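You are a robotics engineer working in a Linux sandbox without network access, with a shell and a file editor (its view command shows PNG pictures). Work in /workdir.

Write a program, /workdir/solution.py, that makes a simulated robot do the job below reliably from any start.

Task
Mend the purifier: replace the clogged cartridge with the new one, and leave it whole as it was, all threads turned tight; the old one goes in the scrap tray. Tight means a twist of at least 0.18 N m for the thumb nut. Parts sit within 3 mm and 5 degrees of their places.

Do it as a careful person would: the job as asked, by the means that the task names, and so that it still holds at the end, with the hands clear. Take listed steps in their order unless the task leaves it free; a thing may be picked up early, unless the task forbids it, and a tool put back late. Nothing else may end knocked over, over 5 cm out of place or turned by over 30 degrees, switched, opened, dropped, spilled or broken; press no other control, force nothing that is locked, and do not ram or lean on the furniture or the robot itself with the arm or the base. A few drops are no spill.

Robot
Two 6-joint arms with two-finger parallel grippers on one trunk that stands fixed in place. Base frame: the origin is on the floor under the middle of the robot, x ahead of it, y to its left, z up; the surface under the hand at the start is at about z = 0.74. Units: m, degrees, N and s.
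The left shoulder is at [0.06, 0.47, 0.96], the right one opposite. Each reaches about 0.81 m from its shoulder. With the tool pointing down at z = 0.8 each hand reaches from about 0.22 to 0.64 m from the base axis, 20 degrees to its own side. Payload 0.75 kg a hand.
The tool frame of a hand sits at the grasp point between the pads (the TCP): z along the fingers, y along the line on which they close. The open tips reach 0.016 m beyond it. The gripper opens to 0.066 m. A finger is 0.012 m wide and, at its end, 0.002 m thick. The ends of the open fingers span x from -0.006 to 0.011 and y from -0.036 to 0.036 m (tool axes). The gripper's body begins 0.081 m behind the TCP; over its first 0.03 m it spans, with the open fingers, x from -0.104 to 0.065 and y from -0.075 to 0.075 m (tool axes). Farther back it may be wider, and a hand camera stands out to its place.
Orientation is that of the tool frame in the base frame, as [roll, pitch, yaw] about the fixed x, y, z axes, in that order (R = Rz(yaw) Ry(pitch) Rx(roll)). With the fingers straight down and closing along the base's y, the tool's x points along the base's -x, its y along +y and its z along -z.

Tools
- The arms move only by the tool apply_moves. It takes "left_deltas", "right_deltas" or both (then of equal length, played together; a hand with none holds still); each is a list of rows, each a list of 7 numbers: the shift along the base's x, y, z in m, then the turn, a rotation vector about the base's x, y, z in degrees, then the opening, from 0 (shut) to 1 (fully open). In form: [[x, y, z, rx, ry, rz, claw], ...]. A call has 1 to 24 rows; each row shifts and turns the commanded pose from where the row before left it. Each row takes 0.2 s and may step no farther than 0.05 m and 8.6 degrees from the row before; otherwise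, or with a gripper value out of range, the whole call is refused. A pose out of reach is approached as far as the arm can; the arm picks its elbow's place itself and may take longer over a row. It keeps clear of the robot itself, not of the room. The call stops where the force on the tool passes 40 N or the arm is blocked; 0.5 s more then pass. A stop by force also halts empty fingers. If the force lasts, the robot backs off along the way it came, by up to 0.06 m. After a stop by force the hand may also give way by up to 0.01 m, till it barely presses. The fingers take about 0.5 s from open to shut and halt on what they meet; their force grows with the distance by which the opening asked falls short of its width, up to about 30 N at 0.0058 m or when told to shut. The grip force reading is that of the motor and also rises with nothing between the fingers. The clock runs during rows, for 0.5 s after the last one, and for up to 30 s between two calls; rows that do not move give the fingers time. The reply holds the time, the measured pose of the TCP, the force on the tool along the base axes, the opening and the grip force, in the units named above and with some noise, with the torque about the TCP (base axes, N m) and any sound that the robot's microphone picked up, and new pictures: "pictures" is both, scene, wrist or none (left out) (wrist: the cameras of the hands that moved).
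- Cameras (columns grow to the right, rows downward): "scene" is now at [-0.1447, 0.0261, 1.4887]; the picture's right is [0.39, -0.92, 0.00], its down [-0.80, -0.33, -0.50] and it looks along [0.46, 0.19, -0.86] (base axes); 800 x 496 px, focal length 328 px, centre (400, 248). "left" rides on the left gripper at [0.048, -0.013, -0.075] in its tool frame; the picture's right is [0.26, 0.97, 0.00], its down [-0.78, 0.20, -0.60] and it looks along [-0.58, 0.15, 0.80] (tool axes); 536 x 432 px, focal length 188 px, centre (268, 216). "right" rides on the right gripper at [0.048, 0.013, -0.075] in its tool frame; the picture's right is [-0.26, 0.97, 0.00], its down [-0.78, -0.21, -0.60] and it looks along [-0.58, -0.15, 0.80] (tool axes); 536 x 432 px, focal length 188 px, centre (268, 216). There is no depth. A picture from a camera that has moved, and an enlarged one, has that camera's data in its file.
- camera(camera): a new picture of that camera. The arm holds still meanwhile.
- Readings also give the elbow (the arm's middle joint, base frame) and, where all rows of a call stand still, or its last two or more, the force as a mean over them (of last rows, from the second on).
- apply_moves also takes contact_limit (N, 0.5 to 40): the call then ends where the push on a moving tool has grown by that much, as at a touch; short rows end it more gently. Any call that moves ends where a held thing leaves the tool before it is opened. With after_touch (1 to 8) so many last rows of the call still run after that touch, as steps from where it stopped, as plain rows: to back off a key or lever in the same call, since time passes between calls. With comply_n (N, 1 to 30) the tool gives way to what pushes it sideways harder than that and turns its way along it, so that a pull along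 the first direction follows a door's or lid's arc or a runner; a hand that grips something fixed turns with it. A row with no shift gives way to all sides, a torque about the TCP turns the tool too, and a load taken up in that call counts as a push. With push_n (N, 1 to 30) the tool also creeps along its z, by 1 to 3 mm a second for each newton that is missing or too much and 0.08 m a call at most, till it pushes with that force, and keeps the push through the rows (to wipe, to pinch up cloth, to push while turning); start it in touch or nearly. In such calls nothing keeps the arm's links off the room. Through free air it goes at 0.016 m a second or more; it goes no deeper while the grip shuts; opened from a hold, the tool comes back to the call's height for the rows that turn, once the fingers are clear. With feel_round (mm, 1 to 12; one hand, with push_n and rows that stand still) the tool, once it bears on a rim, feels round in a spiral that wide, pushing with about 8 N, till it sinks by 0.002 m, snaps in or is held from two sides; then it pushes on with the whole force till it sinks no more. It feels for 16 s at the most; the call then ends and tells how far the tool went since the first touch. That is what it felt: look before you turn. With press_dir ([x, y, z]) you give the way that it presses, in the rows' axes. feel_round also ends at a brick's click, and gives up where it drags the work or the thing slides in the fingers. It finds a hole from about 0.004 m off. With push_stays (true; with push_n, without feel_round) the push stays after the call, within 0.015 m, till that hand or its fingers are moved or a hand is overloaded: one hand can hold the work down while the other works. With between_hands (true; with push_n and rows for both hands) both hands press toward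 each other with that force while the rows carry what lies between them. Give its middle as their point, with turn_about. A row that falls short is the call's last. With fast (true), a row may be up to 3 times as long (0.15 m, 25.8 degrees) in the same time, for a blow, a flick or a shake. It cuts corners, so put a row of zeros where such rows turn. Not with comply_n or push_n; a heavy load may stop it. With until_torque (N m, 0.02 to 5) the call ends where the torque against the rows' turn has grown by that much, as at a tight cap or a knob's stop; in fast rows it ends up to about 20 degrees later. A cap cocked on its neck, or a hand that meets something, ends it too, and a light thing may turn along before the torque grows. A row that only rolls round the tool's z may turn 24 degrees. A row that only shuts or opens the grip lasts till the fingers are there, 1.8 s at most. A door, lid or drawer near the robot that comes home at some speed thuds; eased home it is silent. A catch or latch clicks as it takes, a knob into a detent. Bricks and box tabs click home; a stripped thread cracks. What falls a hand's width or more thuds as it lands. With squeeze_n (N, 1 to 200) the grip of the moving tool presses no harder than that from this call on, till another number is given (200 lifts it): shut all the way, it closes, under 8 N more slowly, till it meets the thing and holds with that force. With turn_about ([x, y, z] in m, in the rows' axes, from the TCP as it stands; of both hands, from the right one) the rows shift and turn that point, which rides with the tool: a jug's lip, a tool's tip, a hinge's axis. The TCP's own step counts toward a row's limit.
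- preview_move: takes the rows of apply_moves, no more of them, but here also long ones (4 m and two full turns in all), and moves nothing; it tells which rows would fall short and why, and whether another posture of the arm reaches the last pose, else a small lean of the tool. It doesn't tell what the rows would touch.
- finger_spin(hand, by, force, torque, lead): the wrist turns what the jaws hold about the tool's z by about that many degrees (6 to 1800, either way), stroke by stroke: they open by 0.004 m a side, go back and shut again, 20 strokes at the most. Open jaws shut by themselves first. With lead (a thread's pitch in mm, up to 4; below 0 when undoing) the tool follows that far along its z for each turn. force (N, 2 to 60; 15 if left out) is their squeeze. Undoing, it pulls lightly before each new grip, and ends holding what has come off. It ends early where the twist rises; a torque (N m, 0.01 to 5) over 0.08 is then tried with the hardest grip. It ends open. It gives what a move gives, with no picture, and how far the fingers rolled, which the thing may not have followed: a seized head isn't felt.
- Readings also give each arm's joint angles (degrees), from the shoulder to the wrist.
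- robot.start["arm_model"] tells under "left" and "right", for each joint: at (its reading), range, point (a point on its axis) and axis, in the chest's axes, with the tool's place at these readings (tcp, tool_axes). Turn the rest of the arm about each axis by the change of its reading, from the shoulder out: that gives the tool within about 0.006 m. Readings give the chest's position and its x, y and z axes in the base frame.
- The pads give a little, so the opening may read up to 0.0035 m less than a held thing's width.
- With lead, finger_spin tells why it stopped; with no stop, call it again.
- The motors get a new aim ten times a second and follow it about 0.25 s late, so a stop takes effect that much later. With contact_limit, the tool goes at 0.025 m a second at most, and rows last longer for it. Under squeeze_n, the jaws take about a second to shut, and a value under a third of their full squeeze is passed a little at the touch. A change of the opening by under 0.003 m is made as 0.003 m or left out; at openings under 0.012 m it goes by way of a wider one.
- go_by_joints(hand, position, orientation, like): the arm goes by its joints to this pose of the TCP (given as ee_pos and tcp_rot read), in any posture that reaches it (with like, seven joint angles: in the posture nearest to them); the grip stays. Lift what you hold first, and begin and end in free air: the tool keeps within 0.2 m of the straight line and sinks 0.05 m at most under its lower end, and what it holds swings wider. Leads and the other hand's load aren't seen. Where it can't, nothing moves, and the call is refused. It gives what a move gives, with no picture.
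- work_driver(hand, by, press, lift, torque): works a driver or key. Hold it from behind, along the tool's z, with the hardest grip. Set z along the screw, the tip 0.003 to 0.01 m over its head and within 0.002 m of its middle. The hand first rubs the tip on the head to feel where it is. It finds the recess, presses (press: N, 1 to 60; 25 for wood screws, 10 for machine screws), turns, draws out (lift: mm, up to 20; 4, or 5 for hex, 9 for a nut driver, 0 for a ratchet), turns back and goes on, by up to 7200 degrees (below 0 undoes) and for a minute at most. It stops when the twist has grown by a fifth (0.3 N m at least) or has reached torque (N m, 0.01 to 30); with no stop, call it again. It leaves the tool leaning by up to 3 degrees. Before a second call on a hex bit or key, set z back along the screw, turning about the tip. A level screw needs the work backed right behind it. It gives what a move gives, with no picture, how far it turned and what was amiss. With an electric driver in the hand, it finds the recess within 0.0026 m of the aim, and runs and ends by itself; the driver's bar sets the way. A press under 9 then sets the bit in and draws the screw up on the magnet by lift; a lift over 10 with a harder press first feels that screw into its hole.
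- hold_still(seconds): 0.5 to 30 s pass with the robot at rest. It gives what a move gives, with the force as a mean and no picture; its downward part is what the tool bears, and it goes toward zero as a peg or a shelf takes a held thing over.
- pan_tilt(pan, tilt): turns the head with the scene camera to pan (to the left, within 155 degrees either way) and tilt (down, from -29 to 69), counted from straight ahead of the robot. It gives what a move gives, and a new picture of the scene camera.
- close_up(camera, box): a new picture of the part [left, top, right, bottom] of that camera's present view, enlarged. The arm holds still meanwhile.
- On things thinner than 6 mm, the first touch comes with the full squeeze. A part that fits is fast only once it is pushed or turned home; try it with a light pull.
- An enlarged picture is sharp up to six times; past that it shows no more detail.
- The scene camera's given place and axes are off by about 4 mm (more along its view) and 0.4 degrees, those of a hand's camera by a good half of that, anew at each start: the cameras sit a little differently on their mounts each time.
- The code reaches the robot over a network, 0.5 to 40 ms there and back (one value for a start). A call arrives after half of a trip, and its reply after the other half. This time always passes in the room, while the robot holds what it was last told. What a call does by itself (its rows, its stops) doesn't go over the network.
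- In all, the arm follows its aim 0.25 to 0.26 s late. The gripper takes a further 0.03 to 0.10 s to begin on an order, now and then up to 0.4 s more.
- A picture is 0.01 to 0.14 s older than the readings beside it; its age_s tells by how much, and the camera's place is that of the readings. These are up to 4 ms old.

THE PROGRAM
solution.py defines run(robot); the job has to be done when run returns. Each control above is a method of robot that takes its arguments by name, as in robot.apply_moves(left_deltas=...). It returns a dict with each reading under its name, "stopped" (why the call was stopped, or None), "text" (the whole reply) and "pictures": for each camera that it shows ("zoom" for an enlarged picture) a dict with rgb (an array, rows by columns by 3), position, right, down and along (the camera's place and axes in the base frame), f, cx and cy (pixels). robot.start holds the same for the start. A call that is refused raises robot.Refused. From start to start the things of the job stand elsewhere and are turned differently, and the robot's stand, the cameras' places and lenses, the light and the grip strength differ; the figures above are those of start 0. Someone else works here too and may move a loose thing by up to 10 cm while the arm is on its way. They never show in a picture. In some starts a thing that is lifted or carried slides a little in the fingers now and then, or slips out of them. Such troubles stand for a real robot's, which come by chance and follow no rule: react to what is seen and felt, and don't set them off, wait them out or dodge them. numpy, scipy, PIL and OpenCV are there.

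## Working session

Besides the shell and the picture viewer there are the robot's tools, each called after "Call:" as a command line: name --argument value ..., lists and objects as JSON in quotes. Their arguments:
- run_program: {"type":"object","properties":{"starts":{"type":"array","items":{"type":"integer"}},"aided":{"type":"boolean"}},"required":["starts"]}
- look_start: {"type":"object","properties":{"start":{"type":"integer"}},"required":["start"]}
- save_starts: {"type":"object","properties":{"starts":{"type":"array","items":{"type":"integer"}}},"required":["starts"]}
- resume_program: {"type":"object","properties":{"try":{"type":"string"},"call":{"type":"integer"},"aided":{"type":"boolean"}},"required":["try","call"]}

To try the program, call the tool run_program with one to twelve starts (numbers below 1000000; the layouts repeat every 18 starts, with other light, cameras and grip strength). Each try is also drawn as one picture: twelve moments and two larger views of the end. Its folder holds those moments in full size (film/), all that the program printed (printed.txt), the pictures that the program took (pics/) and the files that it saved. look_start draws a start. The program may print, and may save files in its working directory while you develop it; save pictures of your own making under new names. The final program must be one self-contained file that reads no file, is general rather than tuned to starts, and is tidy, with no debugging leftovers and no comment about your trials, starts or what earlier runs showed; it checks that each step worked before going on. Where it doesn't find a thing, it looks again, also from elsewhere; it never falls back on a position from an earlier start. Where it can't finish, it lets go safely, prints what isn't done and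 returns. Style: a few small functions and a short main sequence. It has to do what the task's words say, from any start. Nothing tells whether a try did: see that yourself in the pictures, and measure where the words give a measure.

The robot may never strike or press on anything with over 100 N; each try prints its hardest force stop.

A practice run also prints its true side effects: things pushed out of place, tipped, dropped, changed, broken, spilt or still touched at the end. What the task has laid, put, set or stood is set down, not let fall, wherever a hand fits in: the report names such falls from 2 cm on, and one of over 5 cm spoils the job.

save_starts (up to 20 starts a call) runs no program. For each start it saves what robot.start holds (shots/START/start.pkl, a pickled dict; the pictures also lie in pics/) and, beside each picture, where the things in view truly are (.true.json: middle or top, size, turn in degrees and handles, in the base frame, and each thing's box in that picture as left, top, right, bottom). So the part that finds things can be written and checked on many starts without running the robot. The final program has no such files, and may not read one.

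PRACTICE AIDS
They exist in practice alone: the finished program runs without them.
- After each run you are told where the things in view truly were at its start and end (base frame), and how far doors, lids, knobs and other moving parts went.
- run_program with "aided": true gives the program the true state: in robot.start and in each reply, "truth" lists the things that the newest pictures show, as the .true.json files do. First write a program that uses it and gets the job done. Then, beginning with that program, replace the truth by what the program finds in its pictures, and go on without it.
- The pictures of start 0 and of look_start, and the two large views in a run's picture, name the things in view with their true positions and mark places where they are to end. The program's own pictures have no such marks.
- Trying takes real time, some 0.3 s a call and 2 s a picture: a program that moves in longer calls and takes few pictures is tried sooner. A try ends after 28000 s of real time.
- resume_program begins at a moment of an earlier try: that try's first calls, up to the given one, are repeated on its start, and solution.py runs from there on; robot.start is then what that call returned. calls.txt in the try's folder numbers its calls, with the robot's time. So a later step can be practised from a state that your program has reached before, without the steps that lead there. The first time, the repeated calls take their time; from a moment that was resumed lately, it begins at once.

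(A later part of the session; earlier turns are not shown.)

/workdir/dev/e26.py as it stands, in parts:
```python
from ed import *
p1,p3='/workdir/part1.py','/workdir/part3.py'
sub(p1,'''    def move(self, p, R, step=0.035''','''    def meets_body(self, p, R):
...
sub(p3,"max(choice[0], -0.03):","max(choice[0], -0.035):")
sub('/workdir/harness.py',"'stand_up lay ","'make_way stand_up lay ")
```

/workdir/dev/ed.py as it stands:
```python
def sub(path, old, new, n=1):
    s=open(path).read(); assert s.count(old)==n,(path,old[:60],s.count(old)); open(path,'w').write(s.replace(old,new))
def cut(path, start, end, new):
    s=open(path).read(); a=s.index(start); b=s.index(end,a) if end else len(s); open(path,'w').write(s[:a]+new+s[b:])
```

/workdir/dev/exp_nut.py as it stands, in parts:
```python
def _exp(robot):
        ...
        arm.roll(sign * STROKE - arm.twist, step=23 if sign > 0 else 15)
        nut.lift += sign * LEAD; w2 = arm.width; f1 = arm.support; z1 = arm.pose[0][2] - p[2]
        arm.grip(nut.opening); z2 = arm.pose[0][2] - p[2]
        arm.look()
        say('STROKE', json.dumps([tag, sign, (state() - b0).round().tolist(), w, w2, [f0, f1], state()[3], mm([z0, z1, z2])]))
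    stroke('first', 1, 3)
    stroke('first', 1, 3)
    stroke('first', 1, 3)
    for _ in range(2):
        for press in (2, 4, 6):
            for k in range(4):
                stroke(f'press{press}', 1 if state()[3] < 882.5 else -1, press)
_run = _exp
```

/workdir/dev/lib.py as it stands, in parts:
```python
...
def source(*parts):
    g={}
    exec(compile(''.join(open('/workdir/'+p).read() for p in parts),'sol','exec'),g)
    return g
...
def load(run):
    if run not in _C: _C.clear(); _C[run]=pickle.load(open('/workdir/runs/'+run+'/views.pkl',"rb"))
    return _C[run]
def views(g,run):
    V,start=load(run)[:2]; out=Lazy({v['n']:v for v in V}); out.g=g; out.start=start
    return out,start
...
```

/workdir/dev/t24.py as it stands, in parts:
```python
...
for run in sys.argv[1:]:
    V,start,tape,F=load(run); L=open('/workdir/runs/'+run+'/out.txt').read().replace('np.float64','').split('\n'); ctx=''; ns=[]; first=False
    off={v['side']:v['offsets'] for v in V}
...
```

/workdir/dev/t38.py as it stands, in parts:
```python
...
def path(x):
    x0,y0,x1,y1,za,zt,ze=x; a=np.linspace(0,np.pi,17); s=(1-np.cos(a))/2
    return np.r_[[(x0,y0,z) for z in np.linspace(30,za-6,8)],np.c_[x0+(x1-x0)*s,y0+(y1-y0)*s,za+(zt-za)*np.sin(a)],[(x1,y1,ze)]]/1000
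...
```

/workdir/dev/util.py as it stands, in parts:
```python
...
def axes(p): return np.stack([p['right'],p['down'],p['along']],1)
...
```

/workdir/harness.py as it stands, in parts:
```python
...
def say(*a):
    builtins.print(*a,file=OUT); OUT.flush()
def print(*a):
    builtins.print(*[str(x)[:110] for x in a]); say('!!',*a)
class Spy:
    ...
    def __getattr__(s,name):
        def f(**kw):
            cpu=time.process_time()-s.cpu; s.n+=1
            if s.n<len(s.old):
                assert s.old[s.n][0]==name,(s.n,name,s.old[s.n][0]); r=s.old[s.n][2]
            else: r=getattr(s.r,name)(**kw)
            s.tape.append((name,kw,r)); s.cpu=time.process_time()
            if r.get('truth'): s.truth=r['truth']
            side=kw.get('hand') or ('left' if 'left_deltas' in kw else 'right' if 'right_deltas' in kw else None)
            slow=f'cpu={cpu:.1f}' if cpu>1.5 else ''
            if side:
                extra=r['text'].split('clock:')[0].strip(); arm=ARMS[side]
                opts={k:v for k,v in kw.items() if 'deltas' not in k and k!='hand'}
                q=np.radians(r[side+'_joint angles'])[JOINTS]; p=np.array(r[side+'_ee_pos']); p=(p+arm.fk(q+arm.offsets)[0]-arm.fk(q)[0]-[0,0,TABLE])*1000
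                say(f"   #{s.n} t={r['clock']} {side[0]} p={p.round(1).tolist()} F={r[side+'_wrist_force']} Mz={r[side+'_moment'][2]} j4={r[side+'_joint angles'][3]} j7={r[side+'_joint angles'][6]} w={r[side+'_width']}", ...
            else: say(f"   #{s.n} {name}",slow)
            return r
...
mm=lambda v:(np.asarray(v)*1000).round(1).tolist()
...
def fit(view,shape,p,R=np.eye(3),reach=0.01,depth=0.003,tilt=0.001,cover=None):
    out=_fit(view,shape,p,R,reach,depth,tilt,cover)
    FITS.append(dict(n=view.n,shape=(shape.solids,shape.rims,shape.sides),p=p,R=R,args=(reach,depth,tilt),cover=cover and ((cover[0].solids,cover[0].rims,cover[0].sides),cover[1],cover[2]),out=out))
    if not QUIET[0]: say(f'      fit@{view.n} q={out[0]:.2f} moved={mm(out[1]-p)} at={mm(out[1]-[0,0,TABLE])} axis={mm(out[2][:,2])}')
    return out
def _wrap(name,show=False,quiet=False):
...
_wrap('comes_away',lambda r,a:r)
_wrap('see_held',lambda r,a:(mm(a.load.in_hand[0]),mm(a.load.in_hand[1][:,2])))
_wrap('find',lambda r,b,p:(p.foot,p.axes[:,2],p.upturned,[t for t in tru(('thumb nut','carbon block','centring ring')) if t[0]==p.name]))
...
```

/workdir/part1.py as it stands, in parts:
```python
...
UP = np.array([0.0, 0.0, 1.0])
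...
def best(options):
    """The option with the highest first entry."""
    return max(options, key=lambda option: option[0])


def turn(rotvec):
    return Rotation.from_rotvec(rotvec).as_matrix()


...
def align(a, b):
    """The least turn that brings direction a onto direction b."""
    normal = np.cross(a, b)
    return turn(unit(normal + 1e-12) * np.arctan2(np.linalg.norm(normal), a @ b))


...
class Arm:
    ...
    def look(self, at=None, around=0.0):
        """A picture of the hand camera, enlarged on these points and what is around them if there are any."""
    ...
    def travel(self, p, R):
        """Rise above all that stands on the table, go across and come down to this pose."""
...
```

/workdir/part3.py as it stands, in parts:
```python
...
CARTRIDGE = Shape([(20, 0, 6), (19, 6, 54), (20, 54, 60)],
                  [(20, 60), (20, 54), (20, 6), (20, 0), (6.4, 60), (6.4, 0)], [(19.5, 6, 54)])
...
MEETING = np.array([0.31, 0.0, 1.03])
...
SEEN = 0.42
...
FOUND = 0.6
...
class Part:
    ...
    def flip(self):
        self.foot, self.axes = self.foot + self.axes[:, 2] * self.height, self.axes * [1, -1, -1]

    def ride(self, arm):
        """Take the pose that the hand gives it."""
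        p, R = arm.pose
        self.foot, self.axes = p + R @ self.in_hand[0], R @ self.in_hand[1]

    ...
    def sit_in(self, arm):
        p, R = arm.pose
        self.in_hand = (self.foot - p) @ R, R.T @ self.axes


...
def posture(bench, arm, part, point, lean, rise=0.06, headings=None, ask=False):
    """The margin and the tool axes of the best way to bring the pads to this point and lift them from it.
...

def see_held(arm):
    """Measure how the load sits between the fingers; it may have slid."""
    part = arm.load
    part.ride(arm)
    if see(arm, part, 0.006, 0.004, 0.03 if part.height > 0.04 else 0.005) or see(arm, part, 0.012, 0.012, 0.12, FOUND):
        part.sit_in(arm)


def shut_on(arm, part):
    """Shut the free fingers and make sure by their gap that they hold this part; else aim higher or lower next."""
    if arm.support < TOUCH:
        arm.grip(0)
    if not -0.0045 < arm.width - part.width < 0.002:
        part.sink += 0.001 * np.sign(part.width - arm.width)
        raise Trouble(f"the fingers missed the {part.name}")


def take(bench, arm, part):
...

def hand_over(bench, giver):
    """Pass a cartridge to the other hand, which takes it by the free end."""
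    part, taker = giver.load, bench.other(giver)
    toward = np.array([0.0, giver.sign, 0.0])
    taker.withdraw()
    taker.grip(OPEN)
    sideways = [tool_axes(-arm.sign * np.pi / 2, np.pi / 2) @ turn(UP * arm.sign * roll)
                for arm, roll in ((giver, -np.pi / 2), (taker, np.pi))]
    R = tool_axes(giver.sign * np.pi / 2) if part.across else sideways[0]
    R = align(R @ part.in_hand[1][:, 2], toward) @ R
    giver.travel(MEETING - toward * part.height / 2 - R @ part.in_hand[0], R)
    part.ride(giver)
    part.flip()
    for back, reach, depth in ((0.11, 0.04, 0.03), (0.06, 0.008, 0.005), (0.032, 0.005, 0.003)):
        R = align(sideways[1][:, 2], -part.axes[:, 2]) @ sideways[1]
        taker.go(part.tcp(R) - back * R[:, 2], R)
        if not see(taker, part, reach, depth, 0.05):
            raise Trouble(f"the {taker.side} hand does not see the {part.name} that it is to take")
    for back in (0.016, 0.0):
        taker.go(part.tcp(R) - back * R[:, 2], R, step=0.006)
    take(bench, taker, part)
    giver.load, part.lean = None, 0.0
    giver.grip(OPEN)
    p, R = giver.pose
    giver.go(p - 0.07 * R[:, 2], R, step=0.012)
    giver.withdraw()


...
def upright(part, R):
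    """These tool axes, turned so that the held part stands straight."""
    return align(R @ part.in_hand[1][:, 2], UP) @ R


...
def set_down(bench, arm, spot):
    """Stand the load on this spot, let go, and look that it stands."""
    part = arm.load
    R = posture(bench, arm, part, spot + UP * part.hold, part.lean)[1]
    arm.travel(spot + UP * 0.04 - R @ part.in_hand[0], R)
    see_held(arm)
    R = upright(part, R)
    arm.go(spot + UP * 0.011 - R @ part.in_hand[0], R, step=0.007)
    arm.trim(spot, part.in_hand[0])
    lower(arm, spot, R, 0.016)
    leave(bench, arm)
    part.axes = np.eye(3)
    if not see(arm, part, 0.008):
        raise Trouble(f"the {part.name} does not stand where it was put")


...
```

```bash
cd /workdir/dev; for i in 1 2 3; do cp ../part$i.py part${i}_v10.py; done; cat > e27.py <<'E'
from ed import *
P='/workdir/part3.py'
cut(P,'def see_held(arm):','def shut_on(','''def see_held(arm):
    """Measure how the load sits between the fingers; it may have slid, and a cartridge may have swung as well."""
    part, (p, R) = arm.load, arm.pose
    part.ride(arm)
    view = arm.look([part.foot, part.foot + part.axes[:, 2] * part.height], part.radius + 0.01)
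    tilt, swings = 0.005 if part.small else 0.03, range(-50, 51, 10) if part.shape is CARTRIDGE else [0]
    fits = [(SEEN, part.foot, part.axes), fit(view, part.shape, part.foot, part.axes, 0.006, 0.004, tilt)]
    for swing in turn(np.outer(np.radians(swings), R[:, 1])):
        foot = p + swing @ (part.foot - p) + 0.005 * R[:, 2]
        quality, *pose = fit(view, part.shape, foot, swing @ part.axes, 0.02, 0.012, tilt)
        if quality > FOUND - 0.04:
            fits.append((quality - 0.04, *pose))
    _, part.foot, part.axes = best(fits)
    part.sit_in(arm)


''')
sub(P,'''    R = align(R @ part.in_hand[1][:, 2], toward) @ R
    giver.travel(MEETING - toward * part.height / 2 - R @ part.in_hand[0], R)
    part.ride(giver)
    part.flip()
    for back, reach, depth in ((0.11, 0.04, 0.03),''','''    offer(giver, R, toward)
    see_held(giver)
    offer(giver, R, toward)
    part.flip()
    for back, reach, depth in ((0.11, 0.02, 0.015),''')
sub(P,'''def hand_over(bench, giver):''','''def offer(arm, R, toward):
    """Hold the cartridge out between the arms, along this direction."""
    part = arm.load
    R = align(R @ part.in_hand[1][:, 2], toward) @ R
    arm.travel(MEETING - toward * part.height / 2 - R @ part.in_hand[0], R)
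    part.ride(arm)


def hand_over(bench, giver):''')
sub(P,'''    R = posture(bench, arm, part, spot + UP * part.hold, part.lean)[1]
    arm.travel(spot + UP * 0.04 - R @ part.in_hand[0], R)
    see_held(arm)
    R = upright(part, R)
''','''    for _ in range(2):
        R = posture(bench, arm, part, spot + UP * part.hold, part.lean)[1]
        arm.travel(spot + UP * 0.04 - R @ part.in_hand[0], R)
        see_held(arm)
        if part.axes[2, 2] > 0.99:
            break
        part.lean = np.arctan2(*-part.in_hand[1][::2, 2])
    R = upright(part, R)
''')
H='/workdir/harness.py'
sub(H,"            if side:\n","            if name=='preview_move': say(f'   #{s.n} preview',r['text'][:200].replace('\\n',' '))\n            elif side:\n")
sub(H,"_wrap('see_held',lambda r,a:(mm(a.load.in_hand[0]),mm(a.load.in_hand[1][:,2])))","_wrap('see_held',lambda r,a:(a.load.name,mm(a.load.in_hand[0]),mm(a.load.in_hand[1][:,2]),'q',[round(f['out'][0],2) for f in FITS if f['n']==FITS[-1]['n']]),True)")
E
python e27.py; cd ..; cat > /tmp/t.py <<'E'
import sys; sys.path.insert(0,'/workdir/dev')
from lib import *
import time
g=source('part1.py','part2.py','part3.py')
V,start=views(g,'026_start152')
for n in (375,394,401,408):
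    w=V[n]; arm=w.arm; part=g['Part']('c',g['CARTRIDGE'],0.03,0.045); arm.load=part
    part.in_hand=(np.array([2.4,0.5,54.9])/1000,np.diag([1.,-1,-1])); arm.look=lambda *a:w
    t=time.time(); g['see_held'](arm); print(part.in_hand[0]*1000,part.in_hand[1][:,2],time.time()-t, np.degrees(np.arctan2(*-part.in_hand[1][::2, 2])))
    lean=np.arctan2(*-part.in_hand[1][::2, 2]); print(g['tool_axes'](0.3,lean)@part.in_hand[1][:,2])
E
python /tmp/t.py
```

```text
[24.4904  1.5398 62.9492] [-0.3559 -0.02   -0.9343] 1.4782752990722656 20.851134313513313
[ 0.0059 -0.0191  0.9998]
[27.7779  0.6726 67.7455] [-0.3576 -0.0058 -0.9339] 1.4147868156433105 20.95321657641475
[ 0.0017 -0.0055  1.    ]
[27.3753  0.6593 65.4725] [-0.3431 -0.0109 -0.9392] 1.4386849403381348 20.06563926835454
[ 0.0032 -0.0104  0.9999]
[27.5779  0.7087 68.4049] [-0.3598 -0.0028 -0.933 ] 1.396658182144165 21.087799474281855
[ 0.0008 -0.0026  1.    ]
```

```bash
cd /workdir; cat dev/brief.py; grep -n "> thread" runs/026_start198/out.txt; awk '/> thread  centring ring/{f=1} /> pick  left carbon|> pick  right carbon/{if(f) exit} f' runs/026_start198/out.txt | grep -v -E '^   #[0-9]+ (close_up|camera) *$' | sed -E 's/np.float64//g; s/ +$//; s/, /,/g; s/^ +//' | cut -c1-170
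```

```text
import sys,re
for run in sys.argv[1:]:
    out=[]; L=open(f'/workdir/runs/{run}/out.txt').read().split('\n')
    for i,l in enumerate(L):
        if l.startswith('< find'):
            n=[float(x) for x in re.findall(r'-?\d+\.?\d*(?:e-?\d+)?',l.replace('float64',''))]
            q=re.search(r'q=(\S+)',L[i-1])
            out.append(f"{'L' if abs(n[5])<.5 else 'U' if 'True' in l else 'S'}({n[0]*1000:.0f},{n[1]*1000:.0f},{n[2]*1000-740:.0f} q{q and q.group(1)}"+(f" t{n[-1]:.0f} d{((n[0]-n[-5])**2+(n[1]-n[-4])**2)**.5*1000:.0f})" if len(n)>10 else ')'))
        elif l.startswith('> lay'): out.append('lay')
        elif l.startswith('RECOV'): out.append('OK\n  ')
        elif l.startswith('!!') or 'Traceback' in l: out.append(f'[{i}:'+l[11:70].replace('the thumb nut','nut').replace(' out of the fingers','')+']')
    print(run,' '.join(out[2:]))
536:> thread  new cartridge
631:> thread  centring ring
752:> thread  carbon block
818:> thread  housing with its lid
> thread  centring ring
> over_rod
#433 t=525.2 l p=[320.5,421.4,183.3] F=[0.4,-0.8,-2.5] Mz=-0.01 j4=130.6 j7=-0.7 w=0.0329
#434 t=525.9 l p=[320.6,421.3,183.8] F=[1.3,0.5,-1.6] Mz=0.02 j4=130.6 j7=-0.7 w=0.0329 {'position': [0.3228806101785756,0.4199314463334134,0.9281735194314649],'like': [1
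#435 t=528.8 l p=[512.4,196.6,186.1] F=[-5.9,4.2,-0.5] Mz=-0.01 j4=58.7 j7=14.8 w=0.0329
> see_held left
fit@436 q=0.82 moved=[0.1,0.1,-0.7] at=[510.3,197.4,166.9] axis=[1.6,1.1,1000.0]
< see_held ([2.1,0.1,19.3],[5.2,1.9,-1000.0])
fit@437 q=0.87 moved=[-0.1,0.3,0.1] at=[511.3,196.9,0.6] axis=[0.0,-0.2,1000.0]
#438 t=530.0 l p=[513.4,196.0,175.5] F=[1.1,-1.2,1.7] Mz=-0.01 j4=60.2 j7=14.8 w=0.0329
fit@439 q=0.87 moved=[0.1,-0.1,-0.4] at=[511.4,196.7,0.2] axis=[-0.0,-0.3,1000.0]
#440 t=531.0 l p=[513.2,196.1,171.7] F=[-5.5,3.7,-0.9] Mz=0.03 j4=60.0 j7=14.8 w=0.0329
fit@441 q=0.86 moved=[-0.1,-0.0,0.3] at=[511.3,196.7,0.4] axis=[-0.1,-0.2,1000.0]
#442 t=532.0 l p=[514.2,195.4,167.9] F=[0.2,-0.2,2.5] Mz=0.01 j4=60.7 j7=14.9 w=0.0329
< over_rod ([0.8,-0.5,148.2],[('purifier base',[0.507,0.182,0.811],-75.0,0),('new cartridge',[0.506,0.189,0.8],48.0,0),('thumb nut',[0.305,0.338,0.747],-179.0,0)])
#443 t=532.9 l p=[512.8,197.8,164.4] F=[-4.1,3.4,-1.0] Mz=-0.03 j4=60.8 j7=15.0 w=0.0329
#444 t=533.8 l p=[512.7,195.6,164.1] F=[-3.3,2.1,1.5] Mz=-0.02 j4=60.8 j7=15.3 w=0.0329
#445 t=534.7 l p=[512.7,195.6,164.0] F=[-2.7,3.1,-0.5] Mz=0.0 j4=60.8 j7=15.3 w=0.0329
> lower left
#446 t=535.6 l p=[514.1,194.1,163.4] F=[5.8,-3.9,0.8] Mz=0.06 j4=60.9 j7=15.3 w=0.0329
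#447 t=536.6 l p=[513.6,194.5,160.6] F=[0.9,-1.4,2.0] Mz=0.01 j4=61.5 j7=15.3 w=0.0329
#448 t=537.5 l p=[513.7,194.7,160.2] F=[-0.9,1.0,8.0] Mz=0.01 j4=61.5 j7=15.3 w=0.0329
< lower (50.5,[511.3,196.7,90.4],[2.1,0.1,19.3])
#449 t=538.5 l p=[514.1,195.1,164.4] F=[-0.1,0.1,-2.0] Mz=-0.02 j4=60.7 j7=15.0 w=0.0329
> see_held left
fit@450 q=0.82 moved=[0.0,-0.0,0.0] at=[512.0,195.9,145.2] axis=[0.4,2.1,1000.0]
< see_held ([2.1,0.1,19.3],[4.9,1.2,-1000.0])
fit@451 q=0.87 moved=[0.1,0.0,-0.0] at=[511.4,196.7,0.4] axis=[-0.2,-0.3,1000.0]
#452 t=539.5 l p=[514.0,195.9,164.8] F=[1.9,-0.3,-2.3] Mz=0.01 j4=60.7 j7=15.0 w=0.0329
#453 t=540.4 l p=[514.1,195.9,165.1] F=[3.6,-1.7,-1.2] Mz=0.01 j4=60.6 j7=15.0 w=0.0329
#454 t=541.3 l p=[514.1,195.8,168.1] F=[-2.2,1.0,-1.8] Mz=0.01 j4=60.1 j7=15.0 w=0.0329
> lower left
#455 t=542.2 l p=[514.1,196.3,164.4] F=[7.2,-4.7,-0.6] Mz=0.04 j4=60.8 j7=15.0 w=0.0329
#456 t=543.1 l p=[514.8,195.5,164.6] F=[6.7,-3.6,0.6] Mz=-0.02 j4=60.9 j7=15.1 w=0.0329
#457 t=544.0 l p=[515.2,195.4,163.6] F=[5.5,-3.9,0.6] Mz=0.0 j4=61.1 j7=15.1 w=0.0329
#458 t=544.9 l p=[514.1,195.5,160.5] F=[4.9,-3.3,1.5] Mz=0.03 j4=61.8 j7=15.2 w=0.0329
#459 t=545.8 l p=[514.2,195.6,160.4] F=[-1.8,1.7,8.1] Mz=0.0 j4=61.8 j7=15.2 w=0.0329
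< lower (50.7,[510.8,197.1,90.4],[2.1,0.1,19.3])
#460 t=547.1 l p=[515.5,195.1,163.9] F=[-6.3,3.6,-0.8] Mz=0.01 j4=59.9 j7=15.2 w=0.0329
> see_held left
fit@461 q=0.83 moved=[0.0,0.0,-0.0] at=[513.4,195.9,144.6] axis=[1.3,-2.5,1000.0]
< see_held ([2.1,0.1,19.3],[4.6,0.6,-1000.0])
fit@462 q=0.88 moved=[0.1,0.1,-0.2] at=[511.4,196.7,0.2] axis=[-0.2,-0.3,1000.0]
#463 t=548.1 l p=[515.3,194.8,163.9] F=[1.3,-0.9,1.2] Mz=0.03 j4=59.9 j7=15.2 w=0.0329
#464 t=549.0 l p=[513.4,195.4,164.1] F=[-3.6,3.3,-0.2] Mz=-0.01 j4=59.9 j7=15.0 w=0.0329
#465 t=550.0 l p=[513.4,195.3,164.1] F=[-3.1,3.0,-0.9] Mz=-0.01 j4=59.9 j7=15.0 w=0.0329
> lower left
#466 t=551.2 l p=[514.4,193.9,161.0] F=[5.7,-3.6,1.7] Mz=-0.02 j4=60.8 j7=15.1 w=0.0329
#467 t=552.2 l p=[514.5,193.8,161.0] F=[4.2,-3.0,1.7] Mz=-0.01 j4=60.9 j7=15.1 w=0.0329
#468 t=553.1 l p=[514.7,194.0,161.0] F=[3.6,-2.2,4.3] Mz=0.03 j4=61.0 j7=15.1 w=0.0329
#469 t=554.0 l p=[514.9,194.1,160.8] F=[-4.8,3.8,9.7] Mz=0.01 j4=61.2 j7=15.1 w=0.0329
< lower (51.3,[511.5,195.7,90.2],[2.1,0.1,19.3])
#470 t=554.9 l p=[515.1,194.3,162.1] F=[-4.6,3.6,-1.5] Mz=-0.02 j4=60.1 j7=15.1 w=0.0329
> see_held left
fit@471 q=0.82 moved=[0.0,0.0,-0.1] at=[513.0,195.1,142.7] axis=[6.1,-2.5,1000.0]
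< see_held ([2.1,0.2,19.4],[1.7,0.2,-1000.0])
fit@472 q=0.88 moved=[-0.2,0.1,-0.0] at=[511.2,196.8,0.2] axis=[0.0,-0.2,1000.0]
#473 t=555.9 l p=[514.5,194.5,162.3] F=[-4.1,2.9,-0.8] Mz=0.0 j4=60.1 j7=15.1 w=0.0329
#474 t=556.8 l p=[514.3,195.3,162.5] F=[-3.8,2.9,-1.7] Mz=-0.01 j4=60.0 j7=15.1 w=0.0329
#475 t=557.7 l p=[514.6,195.8,162.6] F=[-0.8,0.4,-0.9] Mz=0.02 j4=60.0 j7=15.0 w=0.0329
> lower left
#476 t=559.0 l p=[513.6,196.8,157.1] F=[7.8,-6.0,-0.4] Mz=0.04 j4=61.5 j7=15.0 w=0.0329
#477 t=559.9 l p=[513.7,196.8,157.2] F=[5.7,-4.8,-0.3] Mz=0.02 j4=61.5 j7=15.0 w=0.0329
#478 t=560.8 l p=[514.1,196.2,156.8] F=[4.7,-4.4,0.1] Mz=0.0 j4=61.7 j7=15.0 w=0.0329
#479 t=561.7 l p=[513.8,196.7,154.1] F=[5.6,-3.0,-0.2] Mz=0.0 j4=62.2 j7=14.8 w=0.0329
#480 t=562.6 l p=[513.8,196.9,151.6] F=[5.1,-3.5,1.1] Mz=0.02 j4=62.7 j7=14.8 w=0.0329
#481 t=563.6 l p=[514.2,196.6,147.5] F=[-0.8,-0.7,2.0] Mz=0.01 j4=62.8 j7=14.8 w=0.0329
#482 t=564.5 l p=[513.3,196.7,145.1] F=[2.1,-2.2,-0.4] Mz=-0.01 j4=63.3 j7=14.8 w=0.0329
#483 t=565.4 l p=[513.1,196.7,140.5] F=[-3.1,2.1,0.0] Mz=0.02 j4=63.7 j7=14.8 w=0.0329
#484 t=566.3 l p=[513.4,196.7,140.2] F=[2.5,-2.6,-0.9] Mz=0.0 j4=63.7 j7=14.8 w=0.0329
#485 t=567.2 l p=[513.8,196.3,136.6] F=[-0.2,0.5,1.4] Mz=0.02 j4=64.4 j7=14.8 w=0.0329
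#486 t=568.1 l p=[513.3,197.0,135.4] F=[0.7,-0.7,2.0] Mz=-0.01 j4=64.4 j7=14.8 w=0.0329
#487 t=569.0 l p=[513.7,196.4,132.1] F=[0.4,-0.3,1.9] Mz=0.01 j4=64.4 j7=14.8 w=0.0329
#488 t=569.9 l p=[514.2,196.4,131.1] F=[2.5,-2.3,-1.1] Mz=0.02 j4=64.7 j7=14.8 w=0.0329
#489 t=570.8 l p=[514.2,196.2,130.4] F=[3.1,-3.1,0.4] Mz=0.01 j4=64.8 j7=14.8 w=0.0329
#490 t=571.7 l p=[513.9,196.5,125.1] F=[0.1,0.2,1.7] Mz=-0.03 j4=65.1 j7=14.8 w=0.0329
#491 t=572.6 l p=[513.2,196.7,122.4] F=[1.5,-0.6,0.7] Mz=-0.01 j4=65.6 j7=14.8 w=0.0329
#492 t=573.5 l p=[513.5,196.6,119.9] F=[0.3,-0.4,0.4] Mz=-0.01 j4=65.7 j7=14.8 w=0.0329
#493 t=574.4 l p=[513.7,196.6,117.4] F=[-0.4,-0.4,1.9] Mz=0.01 j4=65.9 j7=14.8 w=0.0329
#494 t=575.4 l p=[514.0,196.5,114.9] F=[0.7,-0.6,1.4] Mz=0.04 j4=66.0 j7=14.8 w=0.0329
#495 t=576.2 l p=[514.2,196.2,112.5] F=[-0.3,-0.4,1.7] Mz=0.02 j4=66.0 j7=14.8 w=0.0329
#496 t=577.2 l p=[514.0,196.2,112.3] F=[0.9,-1.0,2.3] Mz=0.0 j4=66.1 j7=14.8 w=0.0329
#497 t=578.1 l p=[514.4,196.1,109.7] F=[2.4,-1.8,10.4] Mz=0.02 j4=66.3 j7=14.8 w=0.0329
< lower (0.1,[511.9,197.7,90.2],[2.1,0.2,19.4])
#498 t=579.0 l p=[514.2,196.1,109.9] F=[-1.6,2.6,2.2] Mz=-0.01 j4=66.3 j7=14.8 w=0.0329
#499 t=579.9 l p=[513.0,196.7,108.2] F=[-5.5,3.9,-0.1] Mz=-0.01 j4=66.3 j7=14.8 w=0.05 {'squeeze_n': 200}
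#500 t=582.0 l p=[511.3,198.0,162.8] F=[1.7,-0.8,-2.9] Mz=-0.01 j4=61.5 j7=15.1 w=0.05
#501 t=583.3 l p=[513.7,196.8,180.2] F=[1.0,0.2,-2.5] Mz=0.0 j4=59.2 j7=15.1 w=0.05
fit@502 q=0.84 moved=[-0.1,0.0,-0.0] at=[511.1,196.7,0.2] axis=[-0.2,-0.1,1000.0]
fit@503 q=0.80 moved=[0.6,0.2,-0.2] at=[511.7,196.9,90.0] axis=[-0.4,-0.1,1000.0]
```

```bash
cd /workdir; cat part1.py part2.py part3.py harness.py > solution.py; python -c "import ast;ast.parse(open('solution.py').read())"; python dev/undefined.py; ls resume.txt
```

```text
unused set() lines 1467 long []
ls: cannot access 'resume.txt': No such file or directory
```

Call:
run_program --starts '[152,167,172,174,179,191,200,201,202,203,204,205]' --aided true

```text
start 152: the program ran to its end; ended at 968 s after 745 calls; force stops 0; side effects: none; picture: runs/027_start152/film.png
truly, at the start (base frame, m): purifier base middle [0.424, 0.094, 0.811], turned -24.0 degrees; centring ring middle [0.417, 0.097, 0.766], turned -24.0 degrees; centring ring middle [0.417, 0.097, 0.834], turned -24.0 degrees; carbon block middle [0.417, 0.097, 0.849], turned -24.0 degrees; clear housing middle [0.417, 0.097, 0.812], turned -24.0 degrees; housing lid middle [0.417, 0.097, 0.864], turned -24.0 degrees; new cartridge middle [0.403, 0.359, 0.759], turned 173.0 degrees; thumb nut middle [0.417, 0.097, 0.879], turned -24.0 degrees; clogged cartridge middle [0.417, 0.097, 0.8], turned -24.0 degrees; filter scrap top [0.339, -0.302, 0.744], turned -83.0 degrees; parts board middle [0.373, 0.253, 0.752], turned -90.0 degrees; leaflet middle [0.545, -0.222, 0.873], turned -88.0 degrees; scrap tray middle [0.339, -0.302, 0.755], turned -83.0 degrees
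truly, at the end (base frame, m): purifier base middle [0.423, 0.093, 0.811], turned -25.0 degrees; centring ring middle [0.416, 0.096, 0.766], turned -25.0 degrees; centring ring middle [0.417, 0.096, 0.834], turned -33.0 degrees; carbon block middle [0.417, 0.095, 0.849], turned -26.0 degrees; clear housing middle [0.416, 0.096, 0.812], turned -26.0 degrees; housing lid middle [0.417, 0.097, 0.864], turned -25.0 degrees; new cartridge middle [0.417, 0.096, 0.8], turned 0.0 degrees; thumb nut middle [0.416, 0.096, 0.879], turned -10.0 degrees; clogged cartridge middle [0.337, -0.299, 0.774], turned 16.0 degrees; filter scrap top [0.339, -0.302, 0.744], turned -83.0 degrees; scrap tray middle [0.339, -0.302, 0.755], turned -83.0 degrees; parts board middle [0.373, 0.253, 0.752], turned -90.0 degrees; leaflet middle [0.545, -0.222, 0.873], turned -88.0 degrees

start 167: the program ran to its end; ended at 854 s after 662 calls; force stops 0; side effects: none; picture: runs/027_start167/film.png
truly, at the start (base frame, m): purifier base middle [0.358, 0.121, 0.811], turned -131.0 degrees; centring ring middle [0.363, 0.127, 0.766], turned -131.0 degrees; centring ring middle [0.363, 0.127, 0.834], turned -131.0 degrees; carbon block middle [0.363, 0.127, 0.849], turned -131.0 degrees; clear housing middle [0.363, 0.127, 0.812], turned -131.0 degrees; housing lid middle [0.363, 0.127, 0.864], turned -131.0 degrees; new cartridge middle [0.459, 0.324, 0.78], turned 142.0 degrees; thumb nut middle [0.363, 0.127, 0.879], turned -131.0 degrees; clogged cartridge middle [0.363, 0.127, 0.8], turned -131.0 degrees; filter scrap top [0.375, -0.232, 0.744], turned -96.0 degrees; scrap tray middle [0.375, -0.232, 0.755], turned -96.0 degrees; leaflet middle [0.591, -0.189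, 0.873], turned -86.0 degrees; parts board middle [0.408, 0.291, 0.752], turned -104.0 degrees
truly, at the end (base frame, m): purifier base middle [0.358, 0.121, 0.811], turned -131.0 degrees; centring ring middle [0.363, 0.126, 0.766], turned -132.0 degrees; centring ring middle [0.363, 0.126, 0.834], turned -132.0 degrees; carbon block middle [0.363, 0.126, 0.849], turned -132.0 degrees; clear housing middle [0.365, 0.126, 0.812], turned -132.0 degrees; housing lid middle [0.364, 0.127, 0.864], turned -132.0 degrees; new cartridge middle [0.364, 0.126, 0.8], turned 99.0 degrees; thumb nut middle [0.363, 0.126, 0.879], turned 132.0 degrees; clogged cartridge middle [0.377, -0.236, 0.774], turned -166.0 degrees; filter scrap top [0.375, -0.232, 0.744], turned -96.0 degrees; parts board middle [0.408, 0.291, 0.752], turned -103.0 degrees; scrap tray middle [0.375, -0.232, 0.755], turned -96.0 degrees; leaflet middle [0.591, -0.189, 0.873], turned -86.0 degrees

start 172: the program ran to its end; ended at 872 s after 659 calls; force stops 0; side effects: none; picture: runs/027_start172/film.png
truly, at the start (base frame, m): purifier base middle [0.474, 0.122, 0.811], turned -113.0 degrees; centring ring middle [0.477, 0.129, 0.766], turned -113.0 degrees; centring ring middle [0.477, 0.129, 0.834], turned -113.0 degrees; carbon block middle [0.477, 0.129, 0.849], turned -113.0 degrees; clear housing middle [0.477, 0.129, 0.812], turned -113.0 degrees; housing lid middle [0.477, 0.129, 0.864], turned -113.0 degrees; new cartridge middle [0.386, 0.313, 0.78], turned -8.0 degrees; thumb nut middle [0.477, 0.129, 0.879], turned -113.0 degrees; clogged cartridge middle [0.477, 0.129, 0.8], turned -113.0 degrees; filter scrap top [0.328, -0.25, 0.744], turned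 -75.0 degrees; parts board middle [0.364, 0.284, 0.752], turned -89.0 degrees; leaflet middle [0.561, -0.196, 0.873], turned -93.0 degrees; scrap tray middle [0.328, -0.25, 0.755], turned -75.0 degrees
truly, at the end (base frame, m): purifier base middle [0.474, 0.122, 0.811], turned -114.0 degrees; centring ring middle [0.476, 0.128, 0.766], turned -113.0 degrees; centring ring middle [0.477, 0.129, 0.834], turned -113.0 degrees; carbon block middle [0.476, 0.128, 0.849], turned -113.0 degrees; clear housing middle [0.477, 0.128, 0.812], turned -114.0 degrees; housing lid middle [0.477, 0.128, 0.864], turned -115.0 degrees; new cartridge middle [0.476, 0.128, 0.8], turned -23.0 degrees; thumb nut middle [0.477, 0.129, 0.879], turned 75.0 degrees; clogged cartridge middle [0.329, -0.251, 0.774], turned -154.0 degrees; filter scrap top [0.328, -0.25, 0.744], turned -75.0 degrees; parts board middle [0.364, 0.284, 0.752], turned -89.0 degrees; scrap tray middle [0.328, -0.25, 0.755], turned -75.0 degrees; leaflet middle [0.561, -0.196, 0.873], turned -93.0 degrees

start 174: the program ran to its end; ended at 880 s after 684 calls; force stops 0; side effects: none; picture: runs/027_start174/film.png
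truly, at the start (base frame, m): purifier base middle [0.363, 0.015, 0.811], turned -75.0 degrees; centring ring middle [0.361, 0.022, 0.834], turned -75.0 degrees; carbon block middle [0.361, 0.022, 0.849], turned -75.0 degrees; clear housing middle [0.361, 0.022, 0.812], turned -75.0 degrees; housing lid middle [0.361, 0.022, 0.864], turned -75.0 degrees; new cartridge middle [0.394, 0.259, 0.78], turned -158.0 degrees; thumb nut middle [0.361, 0.022, 0.879], turned -75.0 degrees; clogged cartridge middle [0.361, 0.022, 0.8], turned -75.0 degrees; filter scrap top [0.344, -0.234, 0.744], turned -124.0 degrees; scrap tray middle [0.344, -0.234, 0.755], turned -124.0 degrees; parts board middle [0.412, 0.3, 0.752], turned -95.0 degrees; leaflet middle [0.619, -0.182, 0.873], turned -81.0 degrees
truly, at the end (base frame, m): purifier base middle [0.363, 0.015, 0.811], turned -75.0 degrees; centring ring middle [0.361, 0.022, 0.766], turned -75.0 degrees; centring ring middle [0.361, 0.021, 0.834], turned -75.0 degrees; carbon block middle [0.361, 0.022, 0.849], turned -74.0 degrees; clear housing middle [0.362, 0.022, 0.812], turned -75.0 degrees; housing lid middle [0.361, 0.023, 0.864], turned -76.0 degrees; new cartridge middle [0.36, 0.021, 0.8], turned -137.0 degrees; thumb nut middle [0.361, 0.022, 0.879], turned -74.0 degrees; clogged cartridge middle [0.339, -0.239, 0.774], turned -166.0 degrees; filter scrap top [0.344, -0.233, 0.744], turned -124.0 degrees; scrap tray middle [0.344, -0.233, 0.755], turned -124.0 degrees; parts board middle [0.412, 0.3, 0.752], turned -95.0 degrees; leaflet middle [0.619, -0.182, 0.873], turned -81.0 degrees

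start 179: the program ran to its end; ended at 858 s after 669 calls; force stops 0; side effects: none; picture: runs/027_start179/film.png
truly, at the start (base frame, m): purifier base middle [0.361, 0.06, 0.811], turned -76.0 degrees; centring ring middle [0.359, 0.067, 0.766], turned -76.0 degrees; centring ring middle [0.359, 0.067, 0.834], turned -76.0 degrees; carbon block middle [0.359, 0.067, 0.849], turned -76.0 degrees; clear housing middle [0.359, 0.067, 0.812], turned -76.0 degrees; housing lid middle [0.359, 0.067, 0.864], turned -76.0 degrees; new cartridge middle [0.401, 0.265, 0.78], turned 110.0 degrees; thumb nut middle [0.359, 0.067, 0.879], turned -76.0 degrees; clogged cartridge middle [0.359, 0.067, 0.8], turned -76.0 degrees; filter scrap top [0.397, -0.268, 0.744], turned -112.0 degrees; parts board middle [0.408, 0.3, 0.752], turned -90.0 degrees; scrap tray middle [0.397, -0.268, 0.755], turned -112.0 degrees; leaflet middle [0.608, -0.133, 0.873], turned -90.0 degrees
truly, at the end (base frame, m): purifier base middle [0.361, 0.06, 0.811], turned -77.0 degrees; centring ring middle [0.359, 0.067, 0.766], turned -77.0 degrees; centring ring middle [0.359, 0.066, 0.834], turned -79.0 degrees; carbon block middle [0.359, 0.067, 0.849], turned -79.0 degrees; clear housing middle [0.36, 0.067, 0.812], turned -78.0 degrees; housing lid middle [0.36, 0.067, 0.864], turned -79.0 degrees; new cartridge middle [0.358, 0.067, 0.8], turned 130.0 degrees; thumb nut middle [0.359, 0.067, 0.879], turned -70.0 degrees; clogged cartridge middle [0.399, -0.27, 0.774], turned -171.0 degrees; filter scrap top [0.398, -0.268, 0.744], turned -112.0 degrees; parts board middle [0.408, 0.3, 0.752], turned -90.0 degrees; scrap tray middle [0.398, -0.268, 0.755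], turned -112.0 degrees

start 191: the program ran to its end; ended at 890 s after 690 calls; force stops 0; side effects: none; picture: runs/027_start191/film.png
truly, at the start (base frame, m): purifier base middle [0.354, 0.022, 0.811], turned -75.0 degrees; centring ring middle [0.352, 0.029, 0.766], turned -75.0 degrees; centring ring middle [0.352, 0.029, 0.834], turned -75.0 degrees; carbon block middle [0.352, 0.029, 0.849], turned -75.0 degrees; clear housing middle [0.352, 0.029, 0.812], turned -75.0 degrees; housing lid middle [0.352, 0.029, 0.864], turned -75.0 degrees; new cartridge middle [0.4, 0.278, 0.78], turned -64.0 degrees; thumb nut middle [0.352, 0.029, 0.879], turned -75.0 degrees; clogged cartridge middle [0.352, 0.029, 0.8], turned -75.0 degrees; filter scrap top [0.341, -0.286, 0.744], turned -102.0 degrees; leaflet middle [0.552, -0.209, 0.873], turned -91.0 degrees; scrap tray middle [0.341, -0.286, 0.755], turned -102.0 degrees; parts board middle [0.372, 0.25, 0.752], turned -98.0 degrees
truly, at the end (base frame, m): purifier base middle [0.354, 0.021, 0.811], turned -76.0 degrees; centring ring middle [0.353, 0.029, 0.766], turned -76.0 degrees; centring ring middle [0.352, 0.029, 0.834], turned -76.0 degrees; carbon block middle [0.352, 0.029, 0.849], turned -75.0 degrees; clear housing middle [0.352, 0.03, 0.812], turned -76.0 degrees; housing lid middle [0.352, 0.029, 0.864], turned -75.0 degrees; new cartridge middle [0.353, 0.028, 0.8], turned -46.0 degrees; thumb nut middle [0.353, 0.029, 0.879], turned -72.0 degrees; clogged cartridge middle [0.343, -0.285, 0.774], turned -175.0 degrees; filter scrap top [0.341, -0.286, 0.744], turned -102.0 degrees; scrap tray middle [0.341, -0.286, 0.755], turned -102.0 degrees; parts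 board middle [0.372, 0.25, 0.752], turned -98.0 degrees; leaflet middle [0.552, -0.209, 0.873], turned -91.0 degrees

start 200: the program ran to its end; ended at 657 s after 788 calls; force stops 0; side effects: none; picture: runs/027_start200/film.png
truly, at the start (base frame, m): purifier base middle [0.378, -0.032, 0.811], turned -63.0 degrees; centring ring middle [0.375, -0.025, 0.834], turned -63.0 degrees; carbon block middle [0.375, -0.025, 0.849], turned -63.0 degrees; clear housing middle [0.375, -0.025, 0.812], turned -63.0 degrees; housing lid middle [0.375, -0.025, 0.864], turned -63.0 degrees; new cartridge middle [0.476, 0.297, 0.78], turned 63.0 degrees; thumb nut middle [0.375, -0.025, 0.879], turned -63.0 degrees; clogged cartridge middle [0.375, -0.025, 0.8], turned -63.0 degrees; filter scrap top [0.415, -0.267, 0.744], turned -92.0 degrees; parts board middle [0.501, 0.253, 0.752], turned -122.0 degrees; scrap tray middle [0.415, -0.267, 0.755], turned -92.0 degrees
truly, at the end (base frame, m): purifier base middle [0.377, -0.033, 0.811], turned -63.0 degrees; centring ring middle [0.373, -0.026, 0.834], turned -65.0 degrees; carbon block middle [0.373, -0.026, 0.849], turned -65.0 degrees; clear housing middle [0.374, -0.027, 0.812], turned -59.0 degrees; housing lid middle [0.304, -0.138, 0.748], turned -20.0 degrees; new cartridge middle [0.315, -0.467, 0.77], turned 16.0 degrees; thumb nut middle [0.373, -0.547, 0.747], turned 121.0 degrees; clogged cartridge middle [0.373, -0.026, 0.8], turned -65.0 degrees; filter scrap top [0.415, -0.267, 0.744], turned -92.0 degrees; scrap tray middle [0.415, -0.267, 0.755], turned -92.0 degrees; parts board middle [0.501, 0.253, 0.752], turned -122.0 degrees
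Mishap: the housing with its lid does not stand where it was put
Mishap: the housing with its lid is nowhere to be seen
Mishap: the housing with its lid is nowhere to be seen
Mishap: the housing with its lid is nowhere to be seen
Mishap: the housing with its lid is nowhere to be seen
Mishap: the housing with its lid is nowhere to be seen
Mishap: the housing with its lid is nowhere to be seen
Not done: take the housing with its lid off; take the carbon block off; take the centring ring off; put the clogged cart

start 201: the program ran to its end; ended at 894 s after 681 calls; force stops 0; side effects: none; picture: runs/027_start201/film.png
truly, at the start (base frame, m): purifier base middle [0.336, 0.028, 0.811], turned -55.0 degrees; centring ring middle [0.331, 0.035, 0.834], turned -55.0 degrees; carbon block middle [0.331, 0.035, 0.849], turned -55.0 degrees; clear housing middle [0.331, 0.035, 0.812], turned -55.0 degrees; housing lid middle [0.331, 0.035, 0.864], turned -55.0 degrees; new cartridge middle [0.32, 0.219, 0.78], turned 138.0 degrees; thumb nut middle [0.331, 0.035, 0.879], turned -55.0 degrees; clogged cartridge middle [0.331, 0.035, 0.8], turned -55.0 degrees; filter scrap top [0.347, -0.356, 0.744], turned -66.0 degrees; parts board middle [0.36, 0.2, 0.752], turned -73.0 degrees; scrap tray middle [0.347, -0.356, 0.755], turned -66.0 degrees; leaflet middle [0.573, -0.287, 0.873], turned -97.0 degrees
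truly, at the end (base frame, m): purifier base middle [0.336, 0.028, 0.811], turned -55.0 degrees; centring ring middle [0.331, 0.034, 0.766], turned -55.0 degrees; centring ring middle [0.332, 0.035, 0.834], turned -54.0 degrees; carbon block middle [0.332, 0.035, 0.849], turned -54.0 degrees; clear housing middle [0.332, 0.035, 0.812], turned -55.0 degrees; housing lid middle [0.331, 0.035, 0.864], turned -56.0 degrees; new cartridge middle [0.332, 0.034, 0.8], turned -115.0 degrees; thumb nut middle [0.331, 0.034, 0.879], turned -49.0 degrees; clogged cartridge middle [0.349, -0.358, 0.774], turned 168.0 degrees; scrap tray middle [0.347, -0.356, 0.755], turned -66.0 degrees; parts board middle [0.36, 0.2, 0.752], turned -73.0 degrees; leaflet middle [0.573, -0.287, 0.873], turned -97.0 degrees

start 202: the program ran to its end; ended at 1063 s after 843 calls; force stops 0; side effects: none; picture: runs/027_start202/film.png
truly, at the start (base frame, m): purifier base middle [0.479, 0.078, 0.811], turned -138.0 degrees; centring ring middle [0.485, 0.083, 0.766], turned -138.0 degrees; centring ring middle [0.485, 0.083, 0.834], turned -138.0 degrees; carbon block middle [0.485, 0.083, 0.849], turned -138.0 degrees; clear housing middle [0.485, 0.083, 0.812], turned -138.0 degrees; housing lid middle [0.485, 0.083, 0.864], turned -138.0 degrees; new cartridge middle [0.512, 0.219, 0.759], turned 82.0 degrees; thumb nut middle [0.485, 0.083, 0.879], turned -138.0 degrees; clogged cartridge middle [0.485, 0.083, 0.8], turned -138.0 degrees; filter scrap top [0.375, -0.314, 0.744], turned -70.0 degrees; scrap tray middle [0.375, -0.314, 0.755], turned -70.0 degrees; parts board middle [0.408, 0.25, 0.752], turned -90.0 degrees; leaflet middle [0.625,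 -0.253, 0.873], turned -82.0 degrees
truly, at the end (base frame, m): purifier base middle [0.479, 0.084, 0.811], turned -132.0 degrees; centring ring middle [0.485, 0.089, 0.766], turned -131.0 degrees; centring ring middle [0.485, 0.089, 0.834], turned -130.0 degrees; carbon block middle [0.485, 0.089, 0.849], turned 81.0 degrees; clear housing middle [0.485, 0.088, 0.812], turned -133.0 degrees; housing lid middle [0.484, 0.089, 0.864], turned -133.0 degrees; new cartridge middle [0.485, 0.089, 0.8], turned -100.0 degrees; thumb nut middle [0.484, 0.089, 0.879], turned -177.0 degrees; clogged cartridge middle [0.38, -0.319, 0.774], turned -170.0 degrees; filter scrap top [0.376, -0.314, 0.744], turned -70.0 degrees; scrap tray middle [0.376, -0.314, 0.755], turned -70.0 degrees; parts board middle [0.408, 0.25, 0.752], turned -90.0 degrees; leaflet middle [0.625, -0.253, 0.873], turned -82.0 degrees
Mishap: the carbon block is not where it was

start 203: the program ran to its end; ended at 858 s after 685 calls; force stops 0; side effects: none; picture: runs/027_start203/film.png
truly, at the start (base frame, m): purifier base middle [0.358, 0.121, 0.811], turned -131.0 degrees; centring ring middle [0.363, 0.127, 0.766], turned -131.0 degrees; centring ring middle [0.363, 0.127, 0.834], turned -131.0 degrees; carbon block middle [0.363, 0.127, 0.849], turned -131.0 degrees; clear housing middle [0.363, 0.127, 0.812], turned -131.0 degrees; housing lid middle [0.363, 0.127, 0.864], turned -131.0 degrees; new cartridge middle [0.459, 0.324, 0.78], turned 142.0 degrees; thumb nut middle [0.363, 0.127, 0.879], turned -131.0 degrees; clogged cartridge middle [0.363, 0.127, 0.8], turned -131.0 degrees; filter scrap top [0.375, -0.232, 0.744], turned -96.0 degrees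; parts board middle [0.408, 0.291, 0.752], turned -104.0 degrees; scrap tray middle [0.375, -0.232, 0.755], turned -96.0 degrees; leaflet middle [0.591, -0.189, 0.873], turned -86.0 degrees
truly, at the end (base frame, m): purifier base middle [0.359, 0.121, 0.811], turned -131.0 degrees; centring ring middle [0.364, 0.126, 0.766], turned -131.0 degrees; centring ring middle [0.363, 0.126, 0.834], turned -132.0 degrees; carbon block middle [0.363, 0.126, 0.849], turned -132.0 degrees; clear housing middle [0.364, 0.126, 0.812], turned -132.0 degrees; housing lid middle [0.364, 0.127, 0.864], turned -132.0 degrees; new cartridge middle [0.364, 0.126, 0.8], turned 99.0 degrees; thumb nut middle [0.364, 0.126, 0.879], turned -123.0 degrees; clogged cartridge middle [0.377, -0.235, 0.774], turned -165.0 degrees; filter scrap top [0.375, -0.232, 0.744], turned -96.0 degrees; parts board middle [0.408, 0.291, 0.752], turned -104.0 degrees; scrap tray middle [0.375, -0.232, 0.755], turned -96.0 degrees; leaflet middle [0.591, -0.189, 0.873], turned -86.0 degrees

start 204: the program ran to its end; ended at 974 s after 742 calls; force stops 0; side effects: none; picture: runs/027_start204/film.png
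truly, at the start (base frame, m): purifier base middle [0.413, -0.058, 0.811], turned -92.0 degrees; centring ring middle [0.413, -0.051, 0.766], turned -92.0 degrees; centring ring middle [0.413, -0.051, 0.834], turned -92.0 degrees; carbon block middle [0.413, -0.051, 0.849], turned -92.0 degrees; clear housing middle [0.413, -0.051, 0.812], turned -92.0 degrees; housing lid middle [0.413, -0.051, 0.864], turned -92.0 degrees; new cartridge middle [0.498, 0.174, 0.759], turned -50.0 degrees; thumb nut middle [0.413, -0.051, 0.879], turned -92.0 degrees; clogged cartridge middle [0.413, -0.051, 0.8], turned -92.0 degrees; filter scrap top [0.375, -0.411, 0.744], turned -85.0 degrees; parts board middle [0.419, 0.102, 0.752], turned -56.0 degrees; scrap tray middle [0.375, -0.411, 0.755], turned -85.0 degrees; leaflet middle [0.61, -0.274, 0.873], turned -93.0 degrees
truly, at the end (base frame, m): purifier base middle [0.413, -0.058, 0.811], turned -92.0 degrees; centring ring middle [0.414, -0.05, 0.766], turned -92.0 degrees; centring ring middle [0.413, -0.05, 0.834], turned -92.0 degrees; carbon block middle [0.414, -0.05, 0.849], turned -91.0 degrees; clear housing middle [0.414, -0.05, 0.812], turned -89.0 degrees; housing lid middle [0.414, -0.051, 0.864], turned -90.0 degrees; new cartridge middle [0.414, -0.05, 0.8], turned 65.0 degrees; thumb nut middle [0.413, -0.051, 0.879], turned -86.0 degrees; clogged cartridge middle [0.371, -0.424, 0.774], turned -68.0 degrees; filter scrap top [0.375, -0.411, 0.744], turned -85.0 degrees; scrap tray middle [0.375, -0.411, 0.755], turned -85.0 degrees; leaflet middle [0.61, -0.274, 0.873], turned -93.0 degrees; parts board middle [0.419, 0.102, 0.752], turned -56.0 degrees
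Mishap: the thumb nut slipped out of the fingers
Mishap: the housing with its lid slipped out of the fingers

start 205: the program ran to its end; ended at 893 s after 712 calls; force stops 0; side effects: none; picture: runs/027_start205/film.png
truly, at the start (base frame, m): purifier base middle [0.398, 0.077, 0.811], turned -118.0 degrees; centring ring middle [0.401, 0.084, 0.766], turned -118.0 degrees; centring ring middle [0.401, 0.084, 0.834], turned -118.0 degrees; carbon block middle [0.401, 0.084, 0.849], turned -118.0 degrees; clear housing middle [0.401, 0.084, 0.812], turned -118.0 degrees; housing lid middle [0.401, 0.084, 0.864], turned -118.0 degrees; new cartridge middle [0.453, 0.272, 0.78], turned 61.0 degrees; thumb nut middle [0.401, 0.084, 0.879], turned -118.0 degrees; clogged cartridge middle [0.401, 0.084, 0.8], turned -118.0 degrees; filter scrap top [0.459, -0.314, 0.744], turned -91.0 degrees; parts board middle [0.484, 0.251, 0.752], turned -79.0 degrees; scrap tray middle [0.459, -0.314, 0.755], turned -91.0 degrees; leaflet middle [0.647, -0.208, 0.873], turned -91.0 degrees
truly, at the end (base frame, m): purifier base middle [0.398, 0.077, 0.811], turned -118.0 degrees; centring ring middle [0.401, 0.083, 0.766], turned -118.0 degrees; centring ring middle [0.401, 0.084, 0.834], turned -119.0 degrees; carbon block middle [0.401, 0.084, 0.849], turned -119.0 degrees; clear housing middle [0.402, 0.083, 0.812], turned -118.0 degrees; housing lid middle [0.402, 0.084, 0.864], turned -119.0 degrees; new cartridge middle [0.401, 0.083, 0.8], turned 38.0 degrees; thumb nut middle [0.401, 0.083, 0.879], turned 129.0 degrees; clogged cartridge middle [0.459, -0.314, 0.774], turned -178.0 degrees; filter scrap top [0.46, -0.313, 0.744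], turned -91.0 degrees; scrap tray middle [0.46, -0.313, 0.755], turned -91.0 degrees; parts board middle [0.484, 0.251, 0.752], turned -79.0 degrees
```

```bash
cd /workdir; grep -n -E "^(> (pick|set_down|take|unscrew|back_off|find)|!!)" runs/027_start200/out.txt | head -40
```

```text
14:> find  purifier
93:> find_tray 
106:> find  new cartridge
157:> pick  left new cartridge
173:> take  left new cartridge
196:> take  right new cartridge
206:> set_down  right 
231:> unscrew 
355:> set_down  right 
377:> pick  right housing with its lid
393:> take  right housing with its lid
397:> set_down  right 
426:!! Mishap: the housing with its lid does not stand where it was put
427:> back_off  left
428:> back_off  right
430:> find  housing with its lid
560:!! Mishap: the housing with its lid is nowhere to be seen
561:> back_off  left
562:> back_off  right
563:> find  housing with its lid
690:!! Mishap: the housing with its lid is nowhere to be seen
691:> back_off  left
692:> back_off  right
693:> find  housing with its lid
826:!! Mishap: the housing with its lid is nowhere to be seen
827:> back_off  left
828:> back_off  right
829:> find  housing with its lid
962:!! Mishap: the housing with its lid is nowhere to be seen
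963:> back_off  left
964:> back_off  right
965:> find  housing with its lid
1098:!! Mishap: the housing with its lid is nowhere to be seen
1099:> back_off  left
1100:> back_off  right
1101:> find  housing with its lid
1234:!! Mishap: the housing with its lid is nowhere to be seen
1235:!! Not done: take the housing with its lid off; take the carbon block off; take the centring ring off; put the clogged cartridge in the scrap tray; put the new cartridge on; put the centring ring on; put the carbon block on; put the housing with its lid on; start the thumb nut on its thread; turn the thumb nut tight
1236:> back_off  left
1239:> back_off  right
```

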